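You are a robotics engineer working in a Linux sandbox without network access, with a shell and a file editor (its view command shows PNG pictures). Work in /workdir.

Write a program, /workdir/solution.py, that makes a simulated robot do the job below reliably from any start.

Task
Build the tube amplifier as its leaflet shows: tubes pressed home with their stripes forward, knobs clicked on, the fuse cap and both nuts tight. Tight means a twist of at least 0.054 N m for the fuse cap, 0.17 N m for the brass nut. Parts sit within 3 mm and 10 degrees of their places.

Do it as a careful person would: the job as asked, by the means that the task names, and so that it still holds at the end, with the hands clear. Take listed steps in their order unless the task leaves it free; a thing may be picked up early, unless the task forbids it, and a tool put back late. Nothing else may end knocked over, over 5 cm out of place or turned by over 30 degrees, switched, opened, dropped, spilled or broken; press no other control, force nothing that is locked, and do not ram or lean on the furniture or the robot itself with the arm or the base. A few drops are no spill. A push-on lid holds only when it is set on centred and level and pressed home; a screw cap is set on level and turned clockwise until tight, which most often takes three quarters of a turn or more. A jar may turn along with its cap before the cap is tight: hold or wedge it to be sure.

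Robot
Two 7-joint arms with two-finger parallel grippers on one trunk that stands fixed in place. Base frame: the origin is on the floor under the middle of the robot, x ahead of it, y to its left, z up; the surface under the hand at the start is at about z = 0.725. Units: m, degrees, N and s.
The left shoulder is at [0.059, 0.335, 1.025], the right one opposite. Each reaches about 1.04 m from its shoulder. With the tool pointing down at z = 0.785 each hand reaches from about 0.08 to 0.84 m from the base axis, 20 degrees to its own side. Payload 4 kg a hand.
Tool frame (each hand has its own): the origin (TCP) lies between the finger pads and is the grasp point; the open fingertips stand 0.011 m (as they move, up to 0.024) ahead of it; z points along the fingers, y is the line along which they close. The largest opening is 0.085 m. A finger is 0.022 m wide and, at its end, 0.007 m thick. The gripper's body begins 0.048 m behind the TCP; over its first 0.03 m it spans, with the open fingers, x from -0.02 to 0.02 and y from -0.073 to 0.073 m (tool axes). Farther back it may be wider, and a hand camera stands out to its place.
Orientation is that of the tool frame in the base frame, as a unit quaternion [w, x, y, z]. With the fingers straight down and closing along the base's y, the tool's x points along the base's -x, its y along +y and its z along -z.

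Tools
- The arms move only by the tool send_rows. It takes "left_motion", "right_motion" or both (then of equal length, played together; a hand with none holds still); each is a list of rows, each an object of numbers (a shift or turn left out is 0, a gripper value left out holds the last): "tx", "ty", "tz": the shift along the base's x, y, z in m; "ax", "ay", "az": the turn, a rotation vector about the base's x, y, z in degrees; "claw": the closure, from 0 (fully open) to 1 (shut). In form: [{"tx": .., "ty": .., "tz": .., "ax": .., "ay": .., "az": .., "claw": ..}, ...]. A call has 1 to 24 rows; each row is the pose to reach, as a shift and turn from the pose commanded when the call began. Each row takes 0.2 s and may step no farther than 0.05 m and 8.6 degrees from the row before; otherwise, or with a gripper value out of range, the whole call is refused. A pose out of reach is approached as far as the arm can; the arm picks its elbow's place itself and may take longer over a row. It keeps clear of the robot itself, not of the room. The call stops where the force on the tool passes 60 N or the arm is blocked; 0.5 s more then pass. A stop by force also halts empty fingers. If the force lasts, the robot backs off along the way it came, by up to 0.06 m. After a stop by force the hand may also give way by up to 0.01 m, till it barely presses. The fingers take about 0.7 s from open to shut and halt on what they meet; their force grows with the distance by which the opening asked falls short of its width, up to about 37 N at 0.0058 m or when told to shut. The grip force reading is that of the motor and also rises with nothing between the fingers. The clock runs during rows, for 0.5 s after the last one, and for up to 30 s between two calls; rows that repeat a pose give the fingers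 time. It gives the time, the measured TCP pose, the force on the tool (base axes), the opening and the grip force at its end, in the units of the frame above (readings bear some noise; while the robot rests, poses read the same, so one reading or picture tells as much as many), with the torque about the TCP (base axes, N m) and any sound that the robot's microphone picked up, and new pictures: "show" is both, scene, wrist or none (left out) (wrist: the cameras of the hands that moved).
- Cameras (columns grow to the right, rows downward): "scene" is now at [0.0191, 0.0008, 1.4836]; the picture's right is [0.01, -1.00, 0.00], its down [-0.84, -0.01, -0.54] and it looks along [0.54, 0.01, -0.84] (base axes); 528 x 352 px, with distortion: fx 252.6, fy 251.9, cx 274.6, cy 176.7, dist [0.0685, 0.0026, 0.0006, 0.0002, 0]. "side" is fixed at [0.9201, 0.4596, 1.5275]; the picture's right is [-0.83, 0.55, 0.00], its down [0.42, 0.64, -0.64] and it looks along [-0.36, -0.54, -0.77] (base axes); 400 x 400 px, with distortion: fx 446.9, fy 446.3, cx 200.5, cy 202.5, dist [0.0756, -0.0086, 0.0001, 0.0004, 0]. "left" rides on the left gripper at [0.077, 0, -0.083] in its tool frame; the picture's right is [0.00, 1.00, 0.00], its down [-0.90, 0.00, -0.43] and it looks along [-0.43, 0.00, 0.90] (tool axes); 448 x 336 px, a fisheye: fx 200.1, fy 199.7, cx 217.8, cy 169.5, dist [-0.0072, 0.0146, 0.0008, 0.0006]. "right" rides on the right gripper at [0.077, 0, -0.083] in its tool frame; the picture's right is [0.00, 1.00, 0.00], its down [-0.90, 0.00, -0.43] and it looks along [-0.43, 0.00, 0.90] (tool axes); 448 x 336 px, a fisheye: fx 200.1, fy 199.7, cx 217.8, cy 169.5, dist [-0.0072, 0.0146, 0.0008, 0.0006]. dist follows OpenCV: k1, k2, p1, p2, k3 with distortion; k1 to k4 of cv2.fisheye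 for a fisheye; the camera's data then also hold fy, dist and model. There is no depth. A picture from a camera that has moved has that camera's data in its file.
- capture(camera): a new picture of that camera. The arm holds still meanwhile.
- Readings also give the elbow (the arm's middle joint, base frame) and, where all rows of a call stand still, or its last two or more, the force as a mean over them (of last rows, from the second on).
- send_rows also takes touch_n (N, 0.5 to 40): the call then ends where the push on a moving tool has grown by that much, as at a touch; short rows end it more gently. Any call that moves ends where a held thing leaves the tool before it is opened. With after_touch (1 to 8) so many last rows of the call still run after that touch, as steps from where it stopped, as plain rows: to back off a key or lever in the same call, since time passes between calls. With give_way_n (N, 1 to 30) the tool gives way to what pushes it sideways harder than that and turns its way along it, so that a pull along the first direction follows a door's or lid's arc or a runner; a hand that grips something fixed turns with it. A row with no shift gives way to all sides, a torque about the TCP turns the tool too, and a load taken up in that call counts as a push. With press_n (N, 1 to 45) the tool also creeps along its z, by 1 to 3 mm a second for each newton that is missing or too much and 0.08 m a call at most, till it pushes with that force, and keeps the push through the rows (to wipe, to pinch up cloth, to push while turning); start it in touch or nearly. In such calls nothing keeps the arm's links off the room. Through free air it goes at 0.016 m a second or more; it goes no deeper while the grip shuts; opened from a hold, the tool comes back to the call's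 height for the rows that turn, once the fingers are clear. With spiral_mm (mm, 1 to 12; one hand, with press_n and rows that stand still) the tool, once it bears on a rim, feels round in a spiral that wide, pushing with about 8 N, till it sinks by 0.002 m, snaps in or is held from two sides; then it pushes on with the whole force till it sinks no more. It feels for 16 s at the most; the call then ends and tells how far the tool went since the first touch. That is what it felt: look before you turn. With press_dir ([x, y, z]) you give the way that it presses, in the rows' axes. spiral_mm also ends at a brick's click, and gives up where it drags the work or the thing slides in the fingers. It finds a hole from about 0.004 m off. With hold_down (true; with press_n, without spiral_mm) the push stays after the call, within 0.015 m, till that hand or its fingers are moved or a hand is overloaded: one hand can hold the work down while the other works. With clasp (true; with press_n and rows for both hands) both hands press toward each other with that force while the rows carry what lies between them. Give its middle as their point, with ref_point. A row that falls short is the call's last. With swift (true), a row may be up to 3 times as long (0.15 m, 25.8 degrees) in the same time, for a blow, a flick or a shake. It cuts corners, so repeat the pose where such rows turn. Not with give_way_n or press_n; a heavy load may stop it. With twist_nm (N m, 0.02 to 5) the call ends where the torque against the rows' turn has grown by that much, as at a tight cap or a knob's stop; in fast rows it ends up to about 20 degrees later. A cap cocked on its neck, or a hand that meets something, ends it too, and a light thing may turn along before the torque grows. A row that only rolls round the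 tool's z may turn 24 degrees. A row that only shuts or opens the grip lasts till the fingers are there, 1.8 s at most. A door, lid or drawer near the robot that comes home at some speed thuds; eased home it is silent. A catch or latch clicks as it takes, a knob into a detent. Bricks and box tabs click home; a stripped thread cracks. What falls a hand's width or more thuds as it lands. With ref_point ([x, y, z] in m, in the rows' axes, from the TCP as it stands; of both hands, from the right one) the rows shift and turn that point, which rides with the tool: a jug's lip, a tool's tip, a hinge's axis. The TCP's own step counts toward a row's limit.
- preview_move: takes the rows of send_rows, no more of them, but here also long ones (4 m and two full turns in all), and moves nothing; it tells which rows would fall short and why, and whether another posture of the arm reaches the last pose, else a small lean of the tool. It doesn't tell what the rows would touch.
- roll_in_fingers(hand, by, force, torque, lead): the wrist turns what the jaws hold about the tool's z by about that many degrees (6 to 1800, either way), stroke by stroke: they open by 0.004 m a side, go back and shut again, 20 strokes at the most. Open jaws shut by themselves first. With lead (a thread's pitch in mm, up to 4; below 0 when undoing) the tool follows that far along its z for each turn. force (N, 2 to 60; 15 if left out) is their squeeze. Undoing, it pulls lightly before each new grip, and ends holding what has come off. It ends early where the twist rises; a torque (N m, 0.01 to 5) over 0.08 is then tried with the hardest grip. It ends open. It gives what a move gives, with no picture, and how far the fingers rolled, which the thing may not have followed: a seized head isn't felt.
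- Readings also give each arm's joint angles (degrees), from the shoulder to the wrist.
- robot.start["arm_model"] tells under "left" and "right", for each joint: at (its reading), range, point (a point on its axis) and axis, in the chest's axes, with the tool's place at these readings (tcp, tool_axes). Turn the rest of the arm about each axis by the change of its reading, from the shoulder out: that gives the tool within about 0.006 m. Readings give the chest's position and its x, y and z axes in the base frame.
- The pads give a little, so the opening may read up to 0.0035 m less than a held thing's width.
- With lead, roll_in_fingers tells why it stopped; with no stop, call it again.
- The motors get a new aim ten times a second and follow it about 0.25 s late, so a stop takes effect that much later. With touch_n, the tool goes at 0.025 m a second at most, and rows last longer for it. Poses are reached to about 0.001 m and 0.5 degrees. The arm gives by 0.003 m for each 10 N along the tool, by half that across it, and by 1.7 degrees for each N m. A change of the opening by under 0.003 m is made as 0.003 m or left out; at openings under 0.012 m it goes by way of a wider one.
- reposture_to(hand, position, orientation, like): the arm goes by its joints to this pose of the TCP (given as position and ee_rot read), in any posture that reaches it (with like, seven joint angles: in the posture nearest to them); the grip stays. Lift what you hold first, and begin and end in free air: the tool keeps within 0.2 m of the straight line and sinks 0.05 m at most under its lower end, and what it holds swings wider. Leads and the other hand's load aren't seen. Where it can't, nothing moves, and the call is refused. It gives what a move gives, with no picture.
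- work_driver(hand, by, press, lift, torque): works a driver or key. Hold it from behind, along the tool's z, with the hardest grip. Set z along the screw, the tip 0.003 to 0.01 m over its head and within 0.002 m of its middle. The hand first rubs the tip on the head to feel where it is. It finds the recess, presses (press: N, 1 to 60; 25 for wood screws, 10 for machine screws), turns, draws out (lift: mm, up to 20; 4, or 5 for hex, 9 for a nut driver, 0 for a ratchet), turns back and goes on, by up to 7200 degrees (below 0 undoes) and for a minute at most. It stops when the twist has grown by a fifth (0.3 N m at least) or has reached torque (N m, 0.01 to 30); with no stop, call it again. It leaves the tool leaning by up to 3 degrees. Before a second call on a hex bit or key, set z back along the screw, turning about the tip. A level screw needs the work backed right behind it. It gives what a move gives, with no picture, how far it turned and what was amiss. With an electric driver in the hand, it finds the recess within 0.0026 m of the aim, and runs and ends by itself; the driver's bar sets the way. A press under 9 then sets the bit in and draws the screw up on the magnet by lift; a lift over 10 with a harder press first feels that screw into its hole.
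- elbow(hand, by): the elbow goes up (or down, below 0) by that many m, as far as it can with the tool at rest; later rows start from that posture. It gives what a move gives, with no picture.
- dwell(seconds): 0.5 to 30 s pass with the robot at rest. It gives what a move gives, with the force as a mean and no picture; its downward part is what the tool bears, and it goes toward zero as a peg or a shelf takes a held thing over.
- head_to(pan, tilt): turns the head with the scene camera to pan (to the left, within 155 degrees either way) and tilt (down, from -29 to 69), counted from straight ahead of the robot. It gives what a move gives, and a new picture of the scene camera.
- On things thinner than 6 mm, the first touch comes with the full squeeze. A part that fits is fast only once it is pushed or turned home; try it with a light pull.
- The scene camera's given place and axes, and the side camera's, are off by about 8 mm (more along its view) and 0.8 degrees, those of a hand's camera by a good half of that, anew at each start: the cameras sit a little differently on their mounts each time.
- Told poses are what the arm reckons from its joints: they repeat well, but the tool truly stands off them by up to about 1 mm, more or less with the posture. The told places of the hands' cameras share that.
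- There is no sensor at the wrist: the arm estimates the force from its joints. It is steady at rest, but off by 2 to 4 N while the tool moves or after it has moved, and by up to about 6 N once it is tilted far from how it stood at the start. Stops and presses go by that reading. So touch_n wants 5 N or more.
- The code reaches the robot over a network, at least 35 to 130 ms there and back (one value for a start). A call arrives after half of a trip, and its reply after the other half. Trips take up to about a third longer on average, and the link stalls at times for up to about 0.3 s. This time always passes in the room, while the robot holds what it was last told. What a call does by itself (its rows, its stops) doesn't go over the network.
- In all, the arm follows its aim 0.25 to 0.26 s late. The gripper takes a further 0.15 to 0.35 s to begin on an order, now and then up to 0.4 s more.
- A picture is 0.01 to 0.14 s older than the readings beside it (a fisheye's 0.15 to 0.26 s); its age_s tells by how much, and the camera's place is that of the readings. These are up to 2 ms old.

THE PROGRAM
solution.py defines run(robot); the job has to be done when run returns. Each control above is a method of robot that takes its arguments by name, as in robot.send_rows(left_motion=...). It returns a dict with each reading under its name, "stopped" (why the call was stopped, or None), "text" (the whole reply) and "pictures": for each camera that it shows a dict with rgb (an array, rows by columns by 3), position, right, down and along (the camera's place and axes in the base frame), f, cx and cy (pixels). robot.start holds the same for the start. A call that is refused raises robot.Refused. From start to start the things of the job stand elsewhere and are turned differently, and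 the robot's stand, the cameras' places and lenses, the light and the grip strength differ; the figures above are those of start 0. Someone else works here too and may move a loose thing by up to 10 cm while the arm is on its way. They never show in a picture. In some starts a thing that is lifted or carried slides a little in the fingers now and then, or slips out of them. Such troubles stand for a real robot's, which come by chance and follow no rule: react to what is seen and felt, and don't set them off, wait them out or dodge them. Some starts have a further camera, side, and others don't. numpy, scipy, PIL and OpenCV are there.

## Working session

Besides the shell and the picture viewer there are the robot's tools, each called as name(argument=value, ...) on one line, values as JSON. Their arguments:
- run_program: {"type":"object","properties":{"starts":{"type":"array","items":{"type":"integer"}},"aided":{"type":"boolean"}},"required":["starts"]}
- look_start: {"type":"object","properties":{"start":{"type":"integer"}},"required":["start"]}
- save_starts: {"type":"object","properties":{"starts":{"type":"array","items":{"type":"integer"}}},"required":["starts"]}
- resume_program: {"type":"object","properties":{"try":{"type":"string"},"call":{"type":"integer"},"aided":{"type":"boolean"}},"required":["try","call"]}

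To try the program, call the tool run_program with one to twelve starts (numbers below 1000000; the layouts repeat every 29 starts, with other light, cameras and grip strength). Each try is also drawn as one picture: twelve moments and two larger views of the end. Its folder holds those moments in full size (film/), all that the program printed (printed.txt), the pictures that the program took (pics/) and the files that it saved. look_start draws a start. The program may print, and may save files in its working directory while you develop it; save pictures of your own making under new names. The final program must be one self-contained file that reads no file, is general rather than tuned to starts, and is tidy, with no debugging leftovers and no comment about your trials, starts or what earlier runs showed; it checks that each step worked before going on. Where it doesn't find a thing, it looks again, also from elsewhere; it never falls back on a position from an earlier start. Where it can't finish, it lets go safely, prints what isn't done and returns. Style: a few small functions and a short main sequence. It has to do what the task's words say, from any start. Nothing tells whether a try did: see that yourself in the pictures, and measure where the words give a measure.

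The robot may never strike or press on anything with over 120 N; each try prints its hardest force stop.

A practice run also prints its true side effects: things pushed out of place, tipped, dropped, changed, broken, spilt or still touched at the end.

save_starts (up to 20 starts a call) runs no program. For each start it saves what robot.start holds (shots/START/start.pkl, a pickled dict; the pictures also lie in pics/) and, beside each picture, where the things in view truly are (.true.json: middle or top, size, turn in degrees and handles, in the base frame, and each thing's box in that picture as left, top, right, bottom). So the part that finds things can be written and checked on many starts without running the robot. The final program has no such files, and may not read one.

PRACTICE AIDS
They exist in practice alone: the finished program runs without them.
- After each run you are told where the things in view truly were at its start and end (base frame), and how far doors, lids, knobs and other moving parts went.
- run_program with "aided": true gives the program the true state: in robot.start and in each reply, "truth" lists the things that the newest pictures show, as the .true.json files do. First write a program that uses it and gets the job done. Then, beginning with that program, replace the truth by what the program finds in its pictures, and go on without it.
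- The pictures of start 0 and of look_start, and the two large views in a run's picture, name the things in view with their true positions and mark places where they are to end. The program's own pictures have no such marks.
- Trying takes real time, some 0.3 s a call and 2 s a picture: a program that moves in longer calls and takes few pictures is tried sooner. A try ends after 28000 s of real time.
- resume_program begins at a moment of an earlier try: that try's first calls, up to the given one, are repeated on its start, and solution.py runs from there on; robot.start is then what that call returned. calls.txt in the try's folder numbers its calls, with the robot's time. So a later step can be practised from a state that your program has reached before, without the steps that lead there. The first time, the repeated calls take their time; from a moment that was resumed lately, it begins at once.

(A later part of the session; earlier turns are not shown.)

```bash
cd /workdir; cat src/f_parts.py
```

```text
# Colours as log red/green, log blue/green and log green against the top plate's colour: mean, then spread.
TONES = {
    'mat': [(-0.47, -0.10, -0.8, 0.06, 0.05, 0.4), (-0.17, -0.17, -0.7, 0.12, 0.05, 0.35)],
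    'wood': [(0.11, -0.18, -0.25, 0.03, 0.045, 0.25), (0.17, -0.28, -0.5, 0.035, 0.05, 0.3), (0.2, -0.38, -1.1, 0.04, 0.08, 0.3)],
    'plain': [(0.0, 0.0, 0.0, 0.035, 0.04, 0.22)],
    'cloth': [(0.56, -0.42, -0.9, 0.05, 0.06, 0.2), (0.62, -0.54, -1.4, 0.06, 0.09, 0.35), (0.35, -0.33, -0.7, 0.1, 0.07, 0.25)],
    'black': [(-0.04, 0.11, -1.1, 0.04, 0.04, 0.35), (0.02, 0.02, -1.5, 0.05, 0.05, 0.35), (0.05, -0.14, -2.1, 0.15, 0.11, 0.4)],
    'steel': [(-0.035, 0.11, -0.2, 0.035, 0.05, 0.4), (0.0, 0.04, -0.7, 0.035, 0.05, 0.35)],
    'brass': [(0.22, -0.98, -0.55, 0.05, 0.13, 0.35), (0.25, -1.3, -1.5, 0.17, 0.22, 0.45), (0.06, -0.65, 0.05, 0.08, 0.17, 0.16)],
    'orange': [(0.52, -0.51, -0.55, 0.05, 0.07, 0.22), (0.58, -0.66, -1.1, 0.06, 0.12, 0.3)],
    'red': [(0.77, 0.01, -1.2, 0.09, 0.05, 0.2), (0.55, 0.04, -0.9, 0.11, 0.05, 0.2), (0.86, -0.15, -1.8, 0.13, 0.12, 0.35)],
    'brown': [(0.4, -0.16, -1.35, 0.06, 0.07, 0.22), (0.24, 0.0, -0.9, 0.07, 0.05, 0.26), (0.48, -0.3, -1.85, 0.07, 0.09, 0.3)],
}
# For each material, the tones that speak for it and those that speak against it.
MATERIALS = {
    'black': ('black', 'mat wood plain cloth red brown'), 'steel': ('steel', 'mat wood plain cloth black'),
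    'brass': ('brass', 'mat wood cloth'), 'orange': ('orange', 'wood brass brown red black'),
    'red': ('red', 'wood cloth brown black'), 'brown': ('brown', 'wood cloth red black mat'),
    'white': ('steel plain', 'mat wood cloth black'), 'grey': ('black steel', 'mat wood cloth red'),
    'mat': ('mat', 'wood plain cloth black'), 'floor': ('mat wood plain', 'cloth black brass red brown'),
}


def find_whites(views, chassis, mat):
    """The colour that the top plate shows and, judged by the mat, the one that it would show if it were not overexposed."""
    points, shown = plane_grid(mat[0] + UP * MAT_Z, mat[1], 0.12, 0.25, 0.01), deck_colour(views, chassis)
    colours = np.concatenate([view.sample(points)[view.shows(points)] for view in views]) + 4
    green = colours[colours[:, 1] > 1.15 * colours[:, 0]]
    if len(green) < 20:
        raise Trouble('the mat was not found')
    white = np.median(green, 0) * np.exp([1.25, 0.8, 0.92])
    return np.float32([shown, np.maximum(white * max(1, (shown[2] + 4) / white[2]) - 4, shown)])


def evidence(view, whites, hidden):
    """For each material a map from -1000 (something else) to 1000, one above the other; 0 where the picture is hidden."""
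    smooth, (shown, white) = cv2.GaussianBlur(view.rgb, (0, 0), 0.7), whites
    smooth += (white - shown) * np.clip(10 * smooth / shown - 9, 0, 1) + 4
    red, green, blue = np.log(smooth / (white + 4)).transpose(2, 0, 1)
    features, grain = (red - green, blue - green, green), (1.5 / smooth[..., 1]) ** 2
    density = dict.fromkeys(TONES, 0)
    for name, tones in TONES.items():
        for tone in tones:
            variances = [spread ** 2 + grain for spread in tone[3:]]
            distance = sum((f - mean) ** 2 / v for f, mean, v in zip(features, tone, variances))
            density[name] += (1 + distance / 12) ** -7.5 / np.sqrt(np.prod(variances, 0))
    odds = [[sum(density[name] for name in names.split()) for names in sides] for sides in MATERIALS.values()]
    maps = [cv2.GaussianBlur((pro - con - 3) / (pro + con + 3) * ~hidden, (0, 0), 1.0) for pro, con in odds]
    return np.int16(1000 * np.vstack(maps))


def hidden_by(view, balls):
    """Which pixels lie outside the lens's circle or behind the balls (x, y, z, radius)."""
    outside = np.hypot(*(np.indices(view.rgb.shape[:2]) - view.centre[::-1, None, None])) > 212
    hidden, (at, axes) = np.uint8(outside & view.fisheye), view.pose()
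    for ball, pixel in zip(balls, view.project(balls[:, :3])):
        distance = np.linalg.norm(ball[:3] - at)
        if (ball[:3] - at) @ axes[:, 2] > max(0.3 * distance, ball[3]):
            cv2.circle(hidden, np.round(pixel).astype(int), int(view.focal[0] * np.arcsin(ball[3] / distance) + 2), 1, -1)
    return hidden > 0


def edge_map(view, hidden):
    """The edges of a picture, as vectors of length up to 1 whose angle is twice that of the edge's normal."""
    logs = np.log(cv2.GaussianBlur(view.rgb, (0, 0), 0.7) + 14)
    slope = cv2.Scharr(logs, -1, 1, 0) / 32 + 1j * cv2.Scharr(logs, -1, 0, 1) / 32
    doubled = (slope ** 2).mean(2) + 2 * ((slope - slope.mean(2, keepdims=True)) ** 2).mean(2)
    strength = np.sqrt(np.abs(doubled)).astype(np.float32)
    doubled *= ~hidden / (strength + 1e-6) / (cv2.dilate(strength, np.ones((5, 5))) + 0.03)
    return doubled.astype(np.complex64)


def studied(view, whites, balls):
    """The view, with its maps of materials, of edges and of what the balls leave clear."""
    hidden = hidden_by(view, balls)
    view.evidence, view.edges, view.clear = evidence(view, whites, hidden), edge_map(view, hidden), np.float32(~hidden)
    return view


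def turned_surface(profile, step):
    """Rows (point, normal times area) of a profile of pairs (radius, height) that is turned about z."""
    rows = []
    for (r0, z0), (r1, z1) in zip(profile, profile[1:]):
        count = max(round(np.hypot(r1 - r0, z1 - z0) / step), 1)
        for share in (np.arange(count) + 0.5) / count:
            radius, z = r0 + share * (r1 - r0), z0 + share * (z1 - z0)
            around = max(round(2 * np.pi * radius / step), 4)
            area = 2 * np.pi * radius / around / count
            rows += [np.r_[radius * out + z * UP, (out * (z1 - z0) - UP * (r1 - r0)) * area]
                     for out in map(heading, (np.arange(around) + share) * 360 / around)]
    return np.array(rows)


def turned_lines(profile, creases=True):
    """Rows (point, direction times length, the normals on both sides, whether it shows off the outline too)."""
    rows, spans = [], list(zip(profile, profile[1:]))
    for angle in range(0, 360, 15):
        out, normals = heading(angle), []
        for (r0, z0), (r1, z1) in spans:
            normals.append(out * (z1 - z0) - UP * (r1 - r0))
            sides = [heading(angle + half) * (z1 - z0) - UP * (r1 - r0) for half in (-7.5, 7.5)]
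            count, run = int(np.ceil(abs(z1 - z0) / 5)), out * (r1 - r0) + UP * (z1 - z0)
            rows += [np.r_[out * r0 + UP * z0 + run * (i + 0.5) / count, run / count, *sides, 0] for i in range(count)]
        rows += [np.r_[out * r + UP * z, cross(UP, out) * r * np.radians(15), before, after, creases]
                 for (r, z), before, after in zip(profile[1:], normals, normals[1:])]
    return np.array(rows)


def drum(radius, low, high):
    return [(0, low), (radius, low), (radius, high), (0, high)]


def body(material, radius, low, high, step, weight=1.0):
    """Patches (surface, material, weight) that ask for a material in a cylinder, and for none of it just outside."""
    smaller = radius * (radius + high - low) / (radius + 4) / (radius + high - low + 12)
    return [(turned_surface(drum(radius, low, high), step), material, 1.7 * weight),
            (turned_surface(drum(radius + 4, low - 4, high + 4), 1.3 * step), material, -1.45 * smaller * weight)]


def circle(radius, z):
    """The line of a circle on an end face."""
    return turned_lines([(radius + 1, z), (radius, z), (radius - 1, z)][::1 if z > 0 else -1])


def box_model(size, step):
    """The surface and the lines of a box."""
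    surface, lines = [], []
    for axis in range(3):
        u, v, w = np.roll(np.diag(size), -axis, 0)
        along, across = ((np.arange(n) + 0.5) / n - 0.5 for n in np.ceil(np.linalg.norm([u, v], axis=1) / step))
        surface += [np.r_[a * u + b * v + side * w / 2, side * cross(u, v) / len(along) / len(across)]
                    for a in along for b in across for side in (-1, 1)]
        lines += [np.r_[a * u + i * v / 2 + j * w / 2, u / len(along), i * v, j * w, 1]
                  for a in along for i in (-1, 1) for j in (-1, 1)]
    return np.array(surface), np.array(lines)


class Kind:
    """A kind of part, given in mm. Its frame lies in its middle, with z up as it is built in.
    signs (material, radius, height on its axis) are the blobs by which it is first noticed."""

    def __init__(self, name, size, signs, patches, lines, hull=None):
        self.name, self.size, self.signs, self.round = name, np.array(size) / 1000, signs, size[0] == size[1]
        self.width, self.height = self.size[1:]
        self.surface = np.vstack([surface for surface, _, _ in patches]).astype(np.float32)
        self.material = np.concatenate([[list(MATERIALS).index(m)] * len(s) for s, m, _ in patches])
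        self.weight = np.concatenate([[w] * len(s) for s, _, w in patches]).astype(np.float32)
        self.lines = np.vstack(lines).astype(np.float32)
        rings = hull or [(size[0] / 2, -size[2] / 2), (size[0] / 2, size[2] / 2)]
        self.hull = (np.array([r * heading(a) + z * UP for r, z in rings for a in range(0, 360, 24)]) / 1000 if self.round
                     else np.array([[x, y, z] for x in np.linspace(-1, 1, 11) for y in (-1, 1) for z in (-1, 1)]) * self.size / 2)


def cover_kind():
    surface, lines = box_model([74, 42, 40], 7)
    return Kind('cover', (74, 42, 40), [('red', 22, 0)], [(surface, 'red', 1.3), (box_model([84, 52, 50], 9)[0], 'red', -0.5)], [lines])


def tube_kind(name, width, height, base, glass):
    foot, top = -height / 2, height / 2
    glass = [(r, foot + z) for r, z in glass]
    patches = [(turned_surface(drum(15.5, foot + 12.4, foot + 31.4)[:3], 6), base, 1.7),
               (turned_surface(drum(19.5, foot + 9, foot + 31.4)[:3], 7), base, -0.85),
               (turned_surface(drum(6, foot + 40, top - 19)[1:3], 5), 'black', 1.7),
               (turned_surface(drum(11, foot + 42, top - 21)[1:3], 7), 'black', -0.55),
               (turned_surface(glass[-4:], 5), 'grey', 1.2), (turned_surface(drum(7, foot + 2, foot + 12)[:3], 6), 'grey', 0.4)]
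    lines = [turned_lines(drum(15.5, foot + 12.4, foot + 31.4)), turned_lines(glass, False),
             turned_lines([(6.3, foot + 41), (6.3, top - 19)]), turned_lines([(0, foot), (3.5, foot + 1), (3.5, foot + 4)], False)]
    return Kind(name, (width, width, height), [(base, 14, foot + 22)], patches, lines,
                [(4, foot), (15.5, foot + 12.4), (15.5, foot + 31.4)] + glass[1:-1])


def plate_kind():
    surface, lines = box_model([258, 56, 5], 7)
    holes = [(side * x, radius) for side in (-1, 1) for x, radius in ((22, 17.5), (64, 21.3), (117, 3.4))]
    through = np.any([np.hypot(surface[:, 0] - x, surface[:, 1]) < radius for x, radius in holes], 0)
    patches = [(surface[~through], 'steel', 1.5), (surface[through], 'steel', -0.5), (box_model([268, 66, 5], 12)[0], 'steel', -0.4)]
    return Kind('guard plate', (258, 56, 5), [('steel', 22, 0)], patches,
                [lines] + [circle(radius, z) + np.eye(13)[0] * x for x, radius in holes for z in (-2.5, 2.5)])


COVER = cover_kind()
FUSE = Kind('fuse', (6, 6, 32), [('white', 6, 0)],
            body('white', 3, -16, 16, 2.5) + [(turned_surface(drum(11, -22, 22), 6), 'white', -0.25)], [turned_lines(drum(3, -16, 16))])
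FUSE_END = Kind('fuse', (6, 6, 32), [], body('white', 3, 10, 16, 2), [turned_lines(drum(3, 10, 16)), turned_lines([(2.9, -2), (2.9, 10)])])
STAND = Kind('stand', (18, 18, 32), [], body('mat', 9, -16, -4, 4, -1), [turned_lines(drum(9, -16, -4)), FUSE_END.lines])
CAP = Kind('fuse cap', (20, 20, 20), [('orange', 6, 10), ('black', 10, 0)], body('black', 9.8, -10, 10, 4)
           + [(turned_surface([(6.5, 10), (0, 10)], 3), material, weight) for material, weight in (('black', -1.7), ('orange', 1.3))],
           [turned_lines(drum(9.8, -10, 10)), circle(6.2, 10)])
SMALL_TUBE = tube_kind('small tube', 32, 77, 'brown', [(14.3, 33), (14.3, 66), (11.5, 73), (5, 77), (0, 77.5)])
LARGE_TUBE = tube_kind('large tube', 38, 98, 'black', [(14, 33), (18.3, 50), (19, 64), (13.3, 83), (12.8, 88), (11.5, 93), (6, 98), (0, 98.5)])
SPACER = Kind('spacer', (15, 15, 34), [('white', 7, 0)], body('white', 7.5, -17, 17, 3.5),
              [turned_lines(drum(7.5, -17, 17)), circle(3, 17), circle(3, -17)])
PLATE = plate_kind()
NUT = Kind('nut', (22, 22, 12), [('brass', 10, 0)], body('brass', 11, -6, 6, 4),
           [turned_lines(drum(11, -6, 6)), circle(2.8, 6), circle(2.8, -6)])
KNOB = Kind('knob', (24, 24, 17), [('black', 11, 0)], body('black', 11.8, -8.5, 8.5, 4), [turned_lines(drum(11.8, -8.5, 8.5))])
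TUBE_RACK = Kind('rack', RACK.half * 2000, [], [(box_model(RACK.half * 2000, 7)[0], 'mat', -1)], [box_model(RACK.half * 2000, 7)[1]])
TUBES, SYMMETRIC = (SMALL_TUBE, LARGE_TUBE), (FUSE, SPACER, PLATE, NUT)
FASTENED = TUBES + (KNOB, CAP, NUT)


class Part:
    """A part and its pose. merit tells how well pictures bore it out: about 1 as a rule, and about 0.5 or less for a mistake."""

    def __init__(self, kind, at, axes, merit=0.0):
        self.kind, self.at, self.axes, self.merit, self.examined = kind, at, axes, merit, False

    @property
    def tilt(self):
        return angle_between(self.axes[:, 2], UP)

    def moved(self, pose):
        return Part(self.kind, pose[0] + pose[1] @ self.at, pose[1] @ self.axes, self.merit)

    def solid(self):
        return Solid(self.at, self.axes, self.kind.size / 2, self.kind.round, loose=True)


def colour_match(kind, places, frames, views):
    """For each pose, how much area (mm², mean of the views) has the part's colours, and what share of its area that is."""
    places, frames, normals = places.astype(np.float32), frames.astype(np.float32), kind.surface[:, 3:]
    points = places[:, None] + kind.surface[:, :3] / 1000 @ frames.transpose(0, 2, 1)
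    area = whole = 0
    for view in views:
        towards = unit(view.pose()[0] - places).astype(np.float32)
        facing = np.einsum('nij,ni->nj', frames, towards) @ normals.T
        weights = np.maximum(facing, 0) * kind.weight
        if kind is SPACER:
            skyward = 2 * facing * (frames[:, 2] @ normals.T) / (normals ** 2).sum(1) - towards[:, 2:]
            weights *= np.clip(0.5 + skyward, 0, 1)
        uv, rows = view.project(points), len(view.rgb)
        row = np.clip(uv[..., 1], 0, rows - 1) + (rows * kind.material).astype(np.float32)
        area = area + (weights * cv2.remap(view.evidence, uv[..., 0], row, cv2.INTER_LINEAR)).sum(1) / 1000
        whole = whole + np.abs(weights).sum(1)
    return area / len(views), area / (whole + 1e-9)


def edge_match(kind, places, frames, views):
    """For each pose, what length (mm, mean of the views) of the part's lines shows as edges, and what share that is."""
    lines, length, whole = kind.lines, 0, 0
    for view in views:
        eye = np.einsum('nij,ni->nj', frames, view.pose()[0] - places).astype(np.float32) * 1000
        first, second = (eye @ n.T > (n * lines[:, :3]).sum(1) for n in (lines[:, 6:9], lines[:, 9:12]))
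        pose, line = np.nonzero((first != second) | (first & (lines[:, 12] > 0)))
        ends = np.stack([lines[line, :3], lines[line, :3] + lines[line, 3:6] / 10], 1) / 1000
        uv = view.project((places[pose, None] + ends @ frames[pose].transpose(0, 2, 1)).astype(np.float32))
        run = (uv[:, 1] - uv[:, 0]) @ [1, 1j] * (10 / view.focal[0] * np.linalg.norm(eye, axis=1))[pose]
        seen = ndimage.map_coordinates(view.edges, uv[:, 0, ::-1].T, order=1)
        length = length + np.bincount(pose, -(seen * np.conj(run) ** 2).real / (np.abs(run) + 1e-6), len(places))
        whole = whole + np.bincount(pose, np.abs(run), len(places))
    return length / len(views), length / (whole + 1e-9)


def afloat(kind, places, frames, floors):
    """For each pose, the gap between the part and what it would rest on; below 0 where it is sunk in."""
    points = places[:, None] + kind.hull @ frames.transpose(0, 2, 1)
    reach = np.linalg.norm(places - places[0], axis=1).max() + kind.size.max() / 2
    near = [floor for floor in floors if floor.distance(np.r_[places[0, :2], floor.at[2]]) < reach]
    return np.min([floor.distance(points).min(1) for floor in near or floors], 0)


def evolve(score, places, frames, shift, twist, rounds, keep):
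    """Improve the poses by random shifts and turns (spreads along the base's axes) that shrink from round to round."""
    random, scores = np.random.default_rng(0), score(places, frames)
    for step in 0.62 ** np.arange(rounds):
        best = np.argsort(-scores)[:keep]
        size = (len(best), 240 // keep, 3)
        steps = step * random.uniform(0.2, 1.3, size[:2] + (1,))
        places = places[best, None] + random.normal(size=size) * shift * steps * (np.arange(size[1]) > 0)[:, None]
        turns = random.normal(size=size) * np.radians(twist) * steps * (np.arange(size[1]) > 0)[:, None]
        frames = Rotation.from_rotvec(turns.reshape(-1, 3)).as_matrix().reshape(size + (3,)) @ frames[best, None]
        scores = score(places.reshape(-1, 3), frames.reshape(-1, 3, 3)).reshape(size[:2])
        pick = np.arange(len(best)), scores.argmax(1)
        places, frames, scores = places[pick], frames[pick], scores[pick]
    return places, frames


def rated(kind, at, axes, views):
    poses = kind, at[None], axes[None], views
    usual = 0.8 if kind in TUBES + (FUSE_END, SPACER) else 1.12
    return Part(kind, at, axes, (colour_match(*poses)[1][0] + 1.3 * edge_match(*poses)[1][0]) / usual)


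def scorer(kind, views, floors, lines):
    """A function that scores poses by their colours, by their lines with this weight, and by how they rest."""
    area = kind.size.max() * kind.width * 1e6

    def score(places, frames):
        askew = np.abs(frames[:, 2, 2]) * np.sqrt(1 - np.minimum(frames[:, 2, 2] ** 2, 1))
        doubt = 0.25 * np.tanh(np.abs(afloat(kind, places, frames, floors)) / 0.005) ** 1.5 + 0.06 * np.minimum(askew / 0.2, 1)
        doubt += 0.01 * (1 - frames[:, 2, 2]) + 0.3 * (frames[:, 2, 2] < -0.5) * (kind in TUBES)
        total = colour_match(kind, places, frames, views)[0] / area - doubt
        return total + lines * edge_match(kind, places, frames, views)[0] / np.sqrt(area) if lines else total

    return score


def settle(kind, places, frames, views, floors):
    """The best pose near these."""
    places, frames = evolve(scorer(kind, views, floors, 0.6), places, frames, 0.002, 7, 3, min(len(places), 16))
    places, frames = evolve(scorer(kind, views, floors, 1.2), places, frames, 0.001, 4, 5, min(len(places), 3))
    best = scorer(kind, views, floors, 1.2)(places, frames).argmax()
    return rated(kind, places[best], frames[best], views)


def resting_poses(kind, near, reach, floors, height, count):
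    """Random poses of such a part on the floors, with the point at this height on its axis near a place."""
    random = np.random.default_rng(1)
    tilts = random.choice([0, 0, 0, 90, 90, 90, 90, 180, 20, 35, 55, 75, 105, 150], count)
    angles = np.c_[random.uniform(0, 360, count), tilts, random.choice([0, 90], count)]
    frames = Rotation.from_euler('ZYZ', angles, degrees=True).as_matrix()
    places = near + random.normal(size=(count, 3)) * [reach / 2, reach / 2, 0] - frames[:, :, 2] * height / 1000
    places[:, 2] = near[2] + kind.height
    for _ in range(4):
        places[:, 2] -= afloat(kind, places, frames, floors)
    return places, frames


def fit_part(kind, views, near, reach, floors, height=0, guess=None):
    """The best pose of such a part, lying anyhow with the point at this height on its axis near a place."""
    places, frames = resting_poses(kind, near, reach, floors, height, 1200)
    places, frames = evolve(scorer(kind, views, floors, 0), places, frames, reach / 3, 14, 3, 16)
    if guess:
        places[-1], frames[-1] = guess.at, guess.axes
    return settle(kind, places, frames, views, floors)


def polish(part, views, shift):
    """The part, shifted a little so that its lines lie on the edges in the views."""
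    def score(places, frames):
        return edge_match(part.kind, places, frames, views)[0]

    return Part(part.kind, evolve(score, part.at[None], part.axes[None], shift, 0, 4, 1)[0][0], part.axes)


def material_map(view, material):
    return np.split(view.evidence, len(MATERIALS))[list(MATERIALS).index(material)] / np.float32(1000)


def mosaic(views, grid, material):
    """The evidence for a material at a grid of points, mostly from the nearest views."""
    total = weight = 0
    for view in views:
        nearness = (3 * np.linalg.norm(grid - view.pose()[0], axis=-1)) ** -6
        total = total + nearness * view.sample(grid, material_map(view, material))
        weight = weight + nearness * view.sample(grid, view.clear)
    return (total / (weight + 0.003)).astype(np.float32)


def blobs(views, sign, grid, known):
    """Places (strength, point) of a level grid where there is a blob of a material, and none of the known solids."""
    material, radius, _ = sign
    free = np.all([solid.distance(grid * [1, 1, 0] + UP * solid.at[2]) > 0.004 for solid in known], 0)
    image = np.where(free, mosaic(views, grid, material), np.float32(-0.6))
    strength = cv2.GaussianBlur(image, (0, 0), radius / 5) - cv2.GaussianBlur(image, (0, 0), radius / 1.5)
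    tops = (strength == cv2.dilate(strength, np.ones((7, 7)))) & (strength > 0.2) & free
    steps = [np.round(1.25 * radius * heading(angle)[:2]).astype(int) for angle in range(0, 180, 10)]
    ridge = np.max([np.minimum(np.roll(strength, step, (0, 1)), np.roll(strength, -step, (0, 1))) for step in steps], 0)
    return list(zip((strength - 0.8 * np.maximum(ridge, 0))[tops], grid[tops]))


def best_views(views, point, count, screens):
    """A few near views that show the point from different sides, past the screens."""
    def cost(view):
        way = view.pose()[0] - point
        around = point + np.array([[heading(a) * 0.012 for a in range(0, 360, 60)]])
        alike = sum(max(0, 1 - angle_between(way, other.pose()[0] - point) / 35) for other in chosen)
        hidden = 1 - view.sample(around, view.clear).mean() + 0.3 * screened(point, view.pose()[0], screens)
        return np.linalg.norm(way) + 0.15 * alike + hidden

    chosen = []
    for _ in range(min(count, len(views))):
        view = min((view for view in views if view not in chosen), key=cost)
        chosen += [view] if cost(view) < 0.8 or not chosen else []
    return chosen


def pointer_shows(knob, end, views):
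    """Above 0 where this end (1 or -1) of a knob shows a white pointer, below 0 where it shows none."""
    spokes = np.array([[heading(a) * r for r in np.arange(0.004, 0.0095, 0.001)] for a in range(0, 360, 6)])
    face = knob.at + (spokes + UP * end * KNOB.height / 2) @ knob.axes.T
    total = 0
    for view in views:
        facing = unit(view.pose()[0] - knob.at) @ knob.axes[:, 2] * end
        light = np.median(np.log(view.sample(face)[..., 2] + 10), 1)
        streak = light - np.maximum(np.roll(light, 6), np.roll(light, -6))
        total += max(facing - 0.3, 0) * view.sample(face, view.clear).mean() * np.clip(streak.max() - 0.25, -0.2, 0.4)
    return total


def mouth_shows(cover, views):
    """How plainly the cover's lower face shows a light rim round a shaded hollow: about 0.5 if it does, else about 0.1."""
    face, signs = plane_grid(cover.at - cover.axes[:, 2] * 0.0205, cover.axes, 0.044, 0.028, 0.001), [0]
    for view in views:
        way = unit(face[28, 44] - view.pose()[0]) @ cover.axes
        if way[2] > 0.25 and view.sample(face, view.clear).mean() > 0.9:
            red, green, _ = view.sample(face).transpose(2, 0, 1)
            paint, light = np.log(np.maximum(red - green, 0) + 10), np.log(red[14:43, 22:67] + 8)
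            profiles = np.median(paint[:, 19:70], 1), np.median(paint[18:39], 0)
            rims = [np.max(side[4:12] - side[8:16]) for profile in profiles for side in (profile, profile[::-1])]
            signs.append(np.median(rims) + max(np.sign(way[1]) * (np.median(light[-8:]) - np.median(light[:8])), 0) / 2)
    return max(signs)
```

```bash
cd /workdir; cat src/g_cell.py
```

```text
class Cell:
    """The robot, and what is known of the work in front of it."""

    def __init__(self, robot, seats):
        self.robot, self.reply, self.snaps, self.random = robot, robot.start, 0, np.random.default_rng(0)
        self.arms = Arm(self, 'left'), Arm(self, 'right')
        self.mat = self.chassis = self.table = self.unsure = None
        self.seats, self.fitted, self.parts, self.failed_grips = list(seats), [], [], []
        self.strayed, self.searches, self.troubles = set(), 0, 0

    @property
    def wall(self):
        return self.mat[0][1] - 0.58 if self.mat else -0.5

    def ground(self):
        return [solid.moved(self.mat) for solid in GROUND]

    def amplifier(self):
        return [solid.moved(self.chassis) for solid in chassis_solids() + self.fitted]

    def tops(self):
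        return [solid for solid in self.amplifier() if not solid.cylinder]

    def floors(self):
        """What a loose part may rest on."""
        return self.ground() + [solid.moved(self.mat) for solid in PLATE_RESTS + RACK_TOP] + self.tops()

    def obstacles(self, but=None):
        fixtures = [solid.moved(self.mat) for solid in ROOM + PLATE_RESTS + [RACK, FUSE_STAND]]
        return fixtures + self.amplifier() + [part.solid() for part in self.parts if part is not but]

    def in_the_way(self):
        if not self.chassis:
            return GROUND[:1]
        return self.ground() + self.obstacles() + [solid.moved(self.mat) for solid in CLUTTER]

    def screens(self, point):
        """What may hide a point from a camera."""
        solids = self.amplifier() + [part.solid() for part in self.parts if part.kind.height > 0.03 and part.merit > 0.75]
        return [solid for solid in solids if 0.002 < solid.distance(point) < 0.1]

    def off_limits(self, kind):
        """Where no loose part of this kind can be; on the chassis only if one has strayed from a hand."""
        return [solid.moved(self.mat) for solid in OFF_LIMITS] + [OVER_DECK.moved(self.chassis)] * (kind not in self.strayed)

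    def in_sight(self, view, point):
        """Whether a point lies in the picture with nothing known in front of it."""
        way = point + np.arange(0.008, 0.11, 0.005)[:, None] * unit(view.pose()[0] - point)
        balls = np.vstack([placed(carried_balls(arm), arm.at, arm.axes) for arm in self.arms if arm.hold] or [np.zeros((0, 4))])
        return (view.shows(point) and all(solid.distance(way).min() > 0.002 for solid in self.amplifier()[1:])
                and np.all(np.linalg.norm(way[:, None] - balls[:, :3], axis=2) > balls[:, 3]))

    def failures(self, part):
        """The tool's axes in the grips that have failed about where a part is."""
        return [axes for place, axes in self.failed_grips if apart(part.at, place) < 0.02]

    def wanted(self, kind):
        return sum(seat.kind is kind for seat in self.seats)


def picture(arm):
    hands = np.vstack([placed(hand_balls(each.opening), each.at, each.axes) for each in arm.cell.arms])
    return studied(arm.capture(), arm.whites, hands)


def go_look(arm, target, distance, **wishes):
    """Bring the camera to where it shows the target, if there is such a place."""
    pose = viewpoint(arm, target, distance, **wishes)
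    try:
        if pose:
            travel(arm, *pose)
    except Trouble:
        arm.line(*raised(arm, arm.aim, arm.aim[0][2] + 0.05))
        return False
    return bool(pose)


def nearer_arm(cell, point):
    return cell.arms[int(point[1] < 0)]


def outward(arm, point):
    return angle_about(UP, X, (point - arm.shoulder) * [1, 1, 0])


def find_mat(views, near, reach, yaws, cell):
    def pattern(x, y):
        outside = np.maximum(np.abs(x) - 0.14, np.abs(y) - 0.27)
        return -np.tanh(outside / cell) * (np.abs(outside) < 6 * cell)

    grid = plane_grid(np.r_[near[:2], MAT_Z], np.eye(3), reach + 0.31, reach + 0.31, cell)
    _, at, yaw = match_pattern(mosaic(views, grid, 'mat'), grid, pattern, 0.31, yaws)
    return at * [1, 1, 0], turn(UP, yaw)


def overview(cell, pan=0):
    """Find the chassis and the mat roughly, with the head's camera."""
    for arm in cell.arms:
        park(arm)
    cell.reply = cell.robot.head_to(pan=pan, tilt=50)
    view, middle = View(cell.reply['pictures']['scene'], np.zeros(6)), np.array([0.58, 0, 0])
    chassis = search_chassis(view, middle, 0.24, range(0, 360, 4), 0.004)
    studied(view, [deck_colour([view], chassis)] * 2, np.zeros((0, 4)))
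    cell.chassis, cell.mat = chassis, cell.mat or find_mat([view], middle, 0.22, range(-20, 21, 2), 0.005)


def view_chassis(cell, arms):
    """Views of the chassis from several sides."""
    views = []
    for arm in arms:
        for turned, slant, aside in ((-115, 28, 0.04), (-60, 12, -0.05), (180, 22, 0), (60, 12, 0.05), (115, 28, -0.04)):
            azimuth = outward(arm, cell.chassis[0]) + turned * arm.side
            if go_look(arm, cell.chassis[0] + aside * heading(azimuth + 90), 0.21, azimuth=azimuth, slant=slant):
                views.append((arm.capture(), arm, placed(hand_balls(arm.opening), arm.at, arm.axes)))
    return views


def place_chassis(cell, views, mounts=()):
    """Fit the chassis to near views; tell whether they bear it out."""
    yaw = angle_about(UP, X, cell.chassis[1][:, 0])
    poses = [search_chassis(view, cell.chassis[0], 0.035, yaw + np.arange(-8, 9, 2), 0.002) for view in views]
    for reach in (0.005, 0.0025, 0.0025):
        marks, counts = zip(*[chassis_marks(view, pose, reach, cell.in_sight) for view, pose in zip(views, poses)])
        cell.chassis, agreeing = fit_chassis(views, marks, cell.chassis, [0.05, 0.05, 0.1, 0.03, 0.03, 0.01], mounts)
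        poses = [cell.chassis] * len(views)
    return agreeing > 0.45 * sum(counts)


def touch_deck(arm):
    """The height of the chassis's origin, felt with closed fingertips."""
    spot = arm.cell.chassis[1] @ [0.03, 0.045, 0]
    at = arm.cell.chassis[0] + spot + UP * tip_ahead(0)
    axes = min((down(azimuth) for azimuth in range(0, 360, 30)), key=lambda axes: arm.strain(at, axes))
    preset(arm, 0)
    travel(arm, at + UP * 0.015, axes)
    if not arm.touch(at - UP * 0.008, 0.002):
        raise Trouble('the chassis is not where it seemed to be')
    height = arm.at[2] - tip_ahead(0) - spot[2]
    arm.line(at + UP * 0.04)
    return height


def calibrate(cell, attempt):
    """Find the chassis exactly, and with it how the hands' cameras sit and see colours. Gives the views."""
    for arm in cell.arms:
        arm.mount[:] = 0
    overview(cell, pan=(0, 15, -15)[attempt])
    cell.parts = stored_parts(cell)
    shots, mounts = view_chassis(cell, cell.arms), [arm.mount for arm in cell.arms]
    views = [view for view, _, _ in shots]
    if not place_chassis(cell, views, mounts):
        raise Trouble('the chassis was not found')
    marks = [chassis_marks(view, cell.chassis, 0.0025, cell.in_sight)[0] for view in views]
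    felt = np.r_[cell.chassis[0][:2], touch_deck(cell.arms[1])], cell.chassis[1]
    cell.chassis, _ = fit_chassis(views, marks, felt, [0.02, 0.02, 0.02, 0.01, 0.01, 0.0003], mounts)
    for arm in cell.arms:
        arm.whites = find_whites([view for view, taker, _ in shots if taker is arm], cell.chassis, cell.mat)
    return [studied(view, arm.whites, balls) for view, arm, balls in shots]


def track_chassis(cell, view):
    """Follow small shifts of the chassis; tell whether it is still about where it was."""
    pose = cell.chassis
    for reach in (0.005, 0.0025):
        marks, count = chassis_marks(view, pose, reach, cell.in_sight)
        pose, agreeing = fit_chassis([view], [marks], pose, [0.001, 0.001, 0.015, 0.002, 0.002, 0.0002])
    if agreeing >= max(0.45 * count, 8):
        cell.chassis = pose
    return agreeing >= 0.3 * count or count < 12


def likely_places(cell, views, kind, sign, grids, known, count):
    """Of so many blobs with a sign of this kind of part, rows (place, views of it), the likeliest first."""
    deck, tried = cell.amplifier()[0], []
    places = [blob for grid in grids[:-1] for blob in blobs(views, sign, grid, known + [deck])]
    if kind in cell.strayed:
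        places += [blob for blob in blobs(views, sign, grids[-1], known) if deck.distance(blob[1]) < 0.011]
    for strength, point in sorted(places, key=lambda blob: -blob[0]):
        if len(tried) < count and all(apart(point, other) > 0.014 for _, other, _ in tried):
            near = best_views(views, point, 3, cell.screens(point))
            colours = colour_match(kind, *resting_poses(kind, point, 0.008, cell.floors(), sign[2], 200), near)[1].max()
            tried.append((colours + 0.3 * strength, point, near))
    return [row[1:] for row in sorted(tried, key=lambda row: -row[0])]


def spot_parts(cell, views, kinds, near, reach, most):
    """Note the parts of these kinds that the views show within reach (x, y) of a point, trying so many places for each."""
    found, fixed = list(cell.parts), cell.amplifier()[1:]
    grids = [np.float32(plane_grid(np.r_[near[:2], z], np.eye(3), *reach, 0.003)) for z in (0.739, 0.749, 0.759, 0.769, 0.781)]
    for kind, sign in [(kind, sign) for kind in kinds for sign in kind.signs]:
        sure = [part for part in found if part.merit > 0.75]
        known = fixed + cell.off_limits(kind) + [part.solid() for part in sure if part.kind.size.max() > 0.07]
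        for point, seen_in in likely_places(cell, views, kind, sign, grids, known, 4 * most)[:most]:
            if not any(part.kind is kind and part.merit > 0.75 and part.solid().distance(point) < 0.008 for part in found):
                found.append(fit_part(kind, seen_in, point, 0.01, cell.floors(), sign[2]))
    cell.parts = []
    for part in sorted(found, key=lambda part: -part.merit - 0.35 * (part.kind.size.max() > 0.07)):
        rivals = [other.solid() for other in cell.parts if other.kind is part.kind or other.merit > 0.75]
        if (part.merit > 0.45 or part.examined) and all(solid.distance(part.at) > 0.003 for solid in fixed + cell.off_limits(part.kind) + rivals):
            cell.parts.append(part)


def survey(cell, wander=0.0):
    """Look over the table; with wander, from other places than before."""
    views = []
    for arm in cell.arms[::-1]:
        preset(arm, MAX_OPENING)
        for x, y, turned in ((-0.24, 0.12, 100), (-0.1, 0.29, 110), (0.1, 0.3, 150), (0.15, 0.16, 200), (0, 0.22, 260)):
            target = cell.mat[0] + [x, y * arm.side, MAT_Z] + wander * cell.random.uniform(-0.06, 0.06, 3) * [1, 1, 0]
            azimuth = outward(arm, target) + turned * arm.side + wander * cell.random.uniform(-90, 90)
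            views += [picture(arm)] if go_look(arm, target, 0.26, azimuth=azimuth, slant=15) else []
    return views


def stored_parts(cell):
    """The parts for which the mat has a rest, as if they stood there."""
    parts = [Part(kind, np.array([x, y, 0.7386 + kind.height / 2]), np.eye(3))
             for kind, x in ((SMALL_TUBE, 0.02), (LARGE_TUBE, 0.105)) for y in (0.18, 0.243)]
    parts += [Part(FUSE, FUSE_STAND.at + UP * 0.01, np.eye(3), 0.8), Part(PLATE, np.array([0.095, 0, 0.7495]), turn(UP, 90), 0.8)]
    return [part.moved(cell.mat) for part in parts]


def note_parts(cell, views):
    cell.parts = [part if part.merit else settle(part.kind, part.at[None], part.axes[None], best_views(views, part.at, 4, []), cell.floors())
                  for part in stored_parts(cell)]
    spot_parts(cell, views, [COVER, SMALL_TUBE, LARGE_TUBE, NUT, KNOB, CAP, SPACER], cell.mat[0], (0.33, 0.45), 6)


def take_stock(cell, views):
    """Find the mat exactly by its edges and its rack, the parts on and round it, and where the table before it is bare."""
    views = views + survey(cell)
    cell.mat = find_mat(views, cell.mat[0], 0.035, angle_about(UP, X, cell.mat[1][:, 0]) + np.arange(-3, 3.1, 0.5), 0.0015)
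    guess = RACK.moved(cell.mat)
    rack = polish(Part(TUBE_RACK, guess.at, guess.axes), best_views(views, guess.at, 4, []), np.array([0.004, 0.004, 0]))
    cell.mat = cell.mat[0] + rack.at - guess.at, cell.mat[1]
    grid = plane_grid(cell.mat[0] + [-0.25, 0, TABLE_Z], np.eye(3), 0.08, 0.28, 0.02)
    cell.table = grid, ndimage.minimum_filter(mosaic(views, grid, 'floor'), 3)
    note_parts(cell, views)


def alike(cell, kind):
    """The kinds still to be fitted that could be taken for this one."""
    group = next((group for group in ((KNOB, CAP), TUBES) if kind in group), [kind])
    return [other for other in group if other is kind or cell.wanted(other)]


def refit(cell, guess, views):
    """The part that near views show best at the place of a guess."""
    if guess.kind is FUSE and apart(guess.at, FUSE_STAND.moved(cell.mat).at) < 0.008:
        at = evolve(scorer(STAND, views, cell.ground(), 1.2), guess.at[None], np.eye(3)[None], 0.003, 0, 7, 1)[0][0]
        return Part(FUSE, at, np.eye(3), rated(FUSE_END, at, np.eye(3), views).merit)
    sign = guess.kind.signs[0][2] * (guess.kind in TUBES)
    near = guess.at + guess.axes[:, 2] * sign / 1000
    part = max((fit_part(kind, views, near, 0.012, cell.floors(), sign, guess) for kind in alike(cell, guess.kind)), key=lambda p: p.merit)
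    if part.kind is COVER:
        ways = [Part(COVER, part.at, part.axes @ turn(X, angle), part.merit) for angle in (0, 90, 180, 270)]
        part = max(ways, key=lambda way: mouth_shows(way, views) + 0.3 * 0.85 ** cell.troubles * (way.tilt < 45))
    if part.kind is KNOB and pointer_shows(part, -1, views) > pointer_shows(part, 1, views):
        part.axes = part.axes @ turn(X, 180)
    if part.kind in SYMMETRIC and part.tilt > 90:
        part.axes = part.axes @ turn(X, 180)
    if part.kind in TUBES:
        part.axes = frame(part.axes[:, 2], -Y)
    if part.kind is PLATE and abs(part.axes[2, 1]) < 0.14:
        part.axes = frame(cross(part.axes[:, 0], cross(UP, part.axes[:, 0])), part.axes[:, 0])
    return part


def examine(cell, guess):
    """Look closely at a guess from three sides, two of them those that tell which way up it lies; look round it if it is poor."""
    arm, distance = nearer_arm(cell, guess.at), min(0.15 + 0.5 * guess.kind.size.max(), 0.22)
    screens = cell.screens(guess.at)
    preset(arm, MAX_OPENING)
    views = [picture(arm)] if go_look(arm, guess.at, distance, slant=8, screens=screens) else []
    telling = guess.axes[:, 2 if guess.kind.round else 1 + (45 < guess.tilt < 135)]
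    azimuth = angle_about(UP, X, telling) + 90 * (guess.kind in TUBES) if abs(telling[2]) < 0.8 else outward(arm, guess.at) + 100
    for turned in sorted((0, 180), key=lambda turned: -heading(azimuth + turned) @ arm.axes[:, 0]):
        if go_look(arm, guess.at, distance, azimuth=azimuth + turned, slant=36, unlike=views, screens=screens):
            views.append(picture(arm))
    cell.parts.remove(guess)
    part = refit(cell, guess, views) if views else None
    if part and part.merit > 0.3 and all(solid.distance(part.at) > 0 for solid in cell.off_limits(part.kind)):
        part.examined = True
        cell.parts = [other for other in cell.parts if part.solid().distance(other.at) > 0 or other.merit > 0.58 > part.merit] + [part]
    if part and (part.merit < 0.58 or not part.examined):
        spot_parts(cell, views, alike(cell, guess.kind), guess.at, (0.13, 0.13), 3)
    return part, views


def locate(cell, kind):
    """A loose part of this kind, closely seen, and the views of it. The longer the search, the poorer a find may be."""
    def promise(part):
        on_top = min(top.distance(part.at) for top in cell.tops()) < part.kind.size.max() / 2 + 0.003 and part.at[2] > DECK_Z
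        home = RACK.moved(cell.mat).at if kind in TUBES else cell.mat[0]
        return part.merit + on_top - 0.5 * apart(part.at, home) - 0.2 * len(cell.failures(part)) - 0.45 * (part.kind is not kind)

    def will_do(part):
        return part in cell.parts and part.kind is kind and part.merit > least

    for search, least in enumerate((0.58, 0.4, 0.35, 0.3)):
        for _ in range(5):
            guesses = [part for part in cell.parts if will_do(part) or part.kind in alike(cell, kind) and not part.examined]
            if guesses and promise(guess := max(guesses, key=promise)) > 0.3 - 0.3 * search:
                part, views = examine(cell, guess)
                if will_do(part):
                    return part, views
        if search < 3 and cell.searches < 8:
            cell.searches += 1
            spot_parts(cell, survey(cell, 1.0), alike(cell, kind), cell.mat[0], (0.4, 0.52), 10)
    raise Trouble(f'no {kind.name} was found')
```

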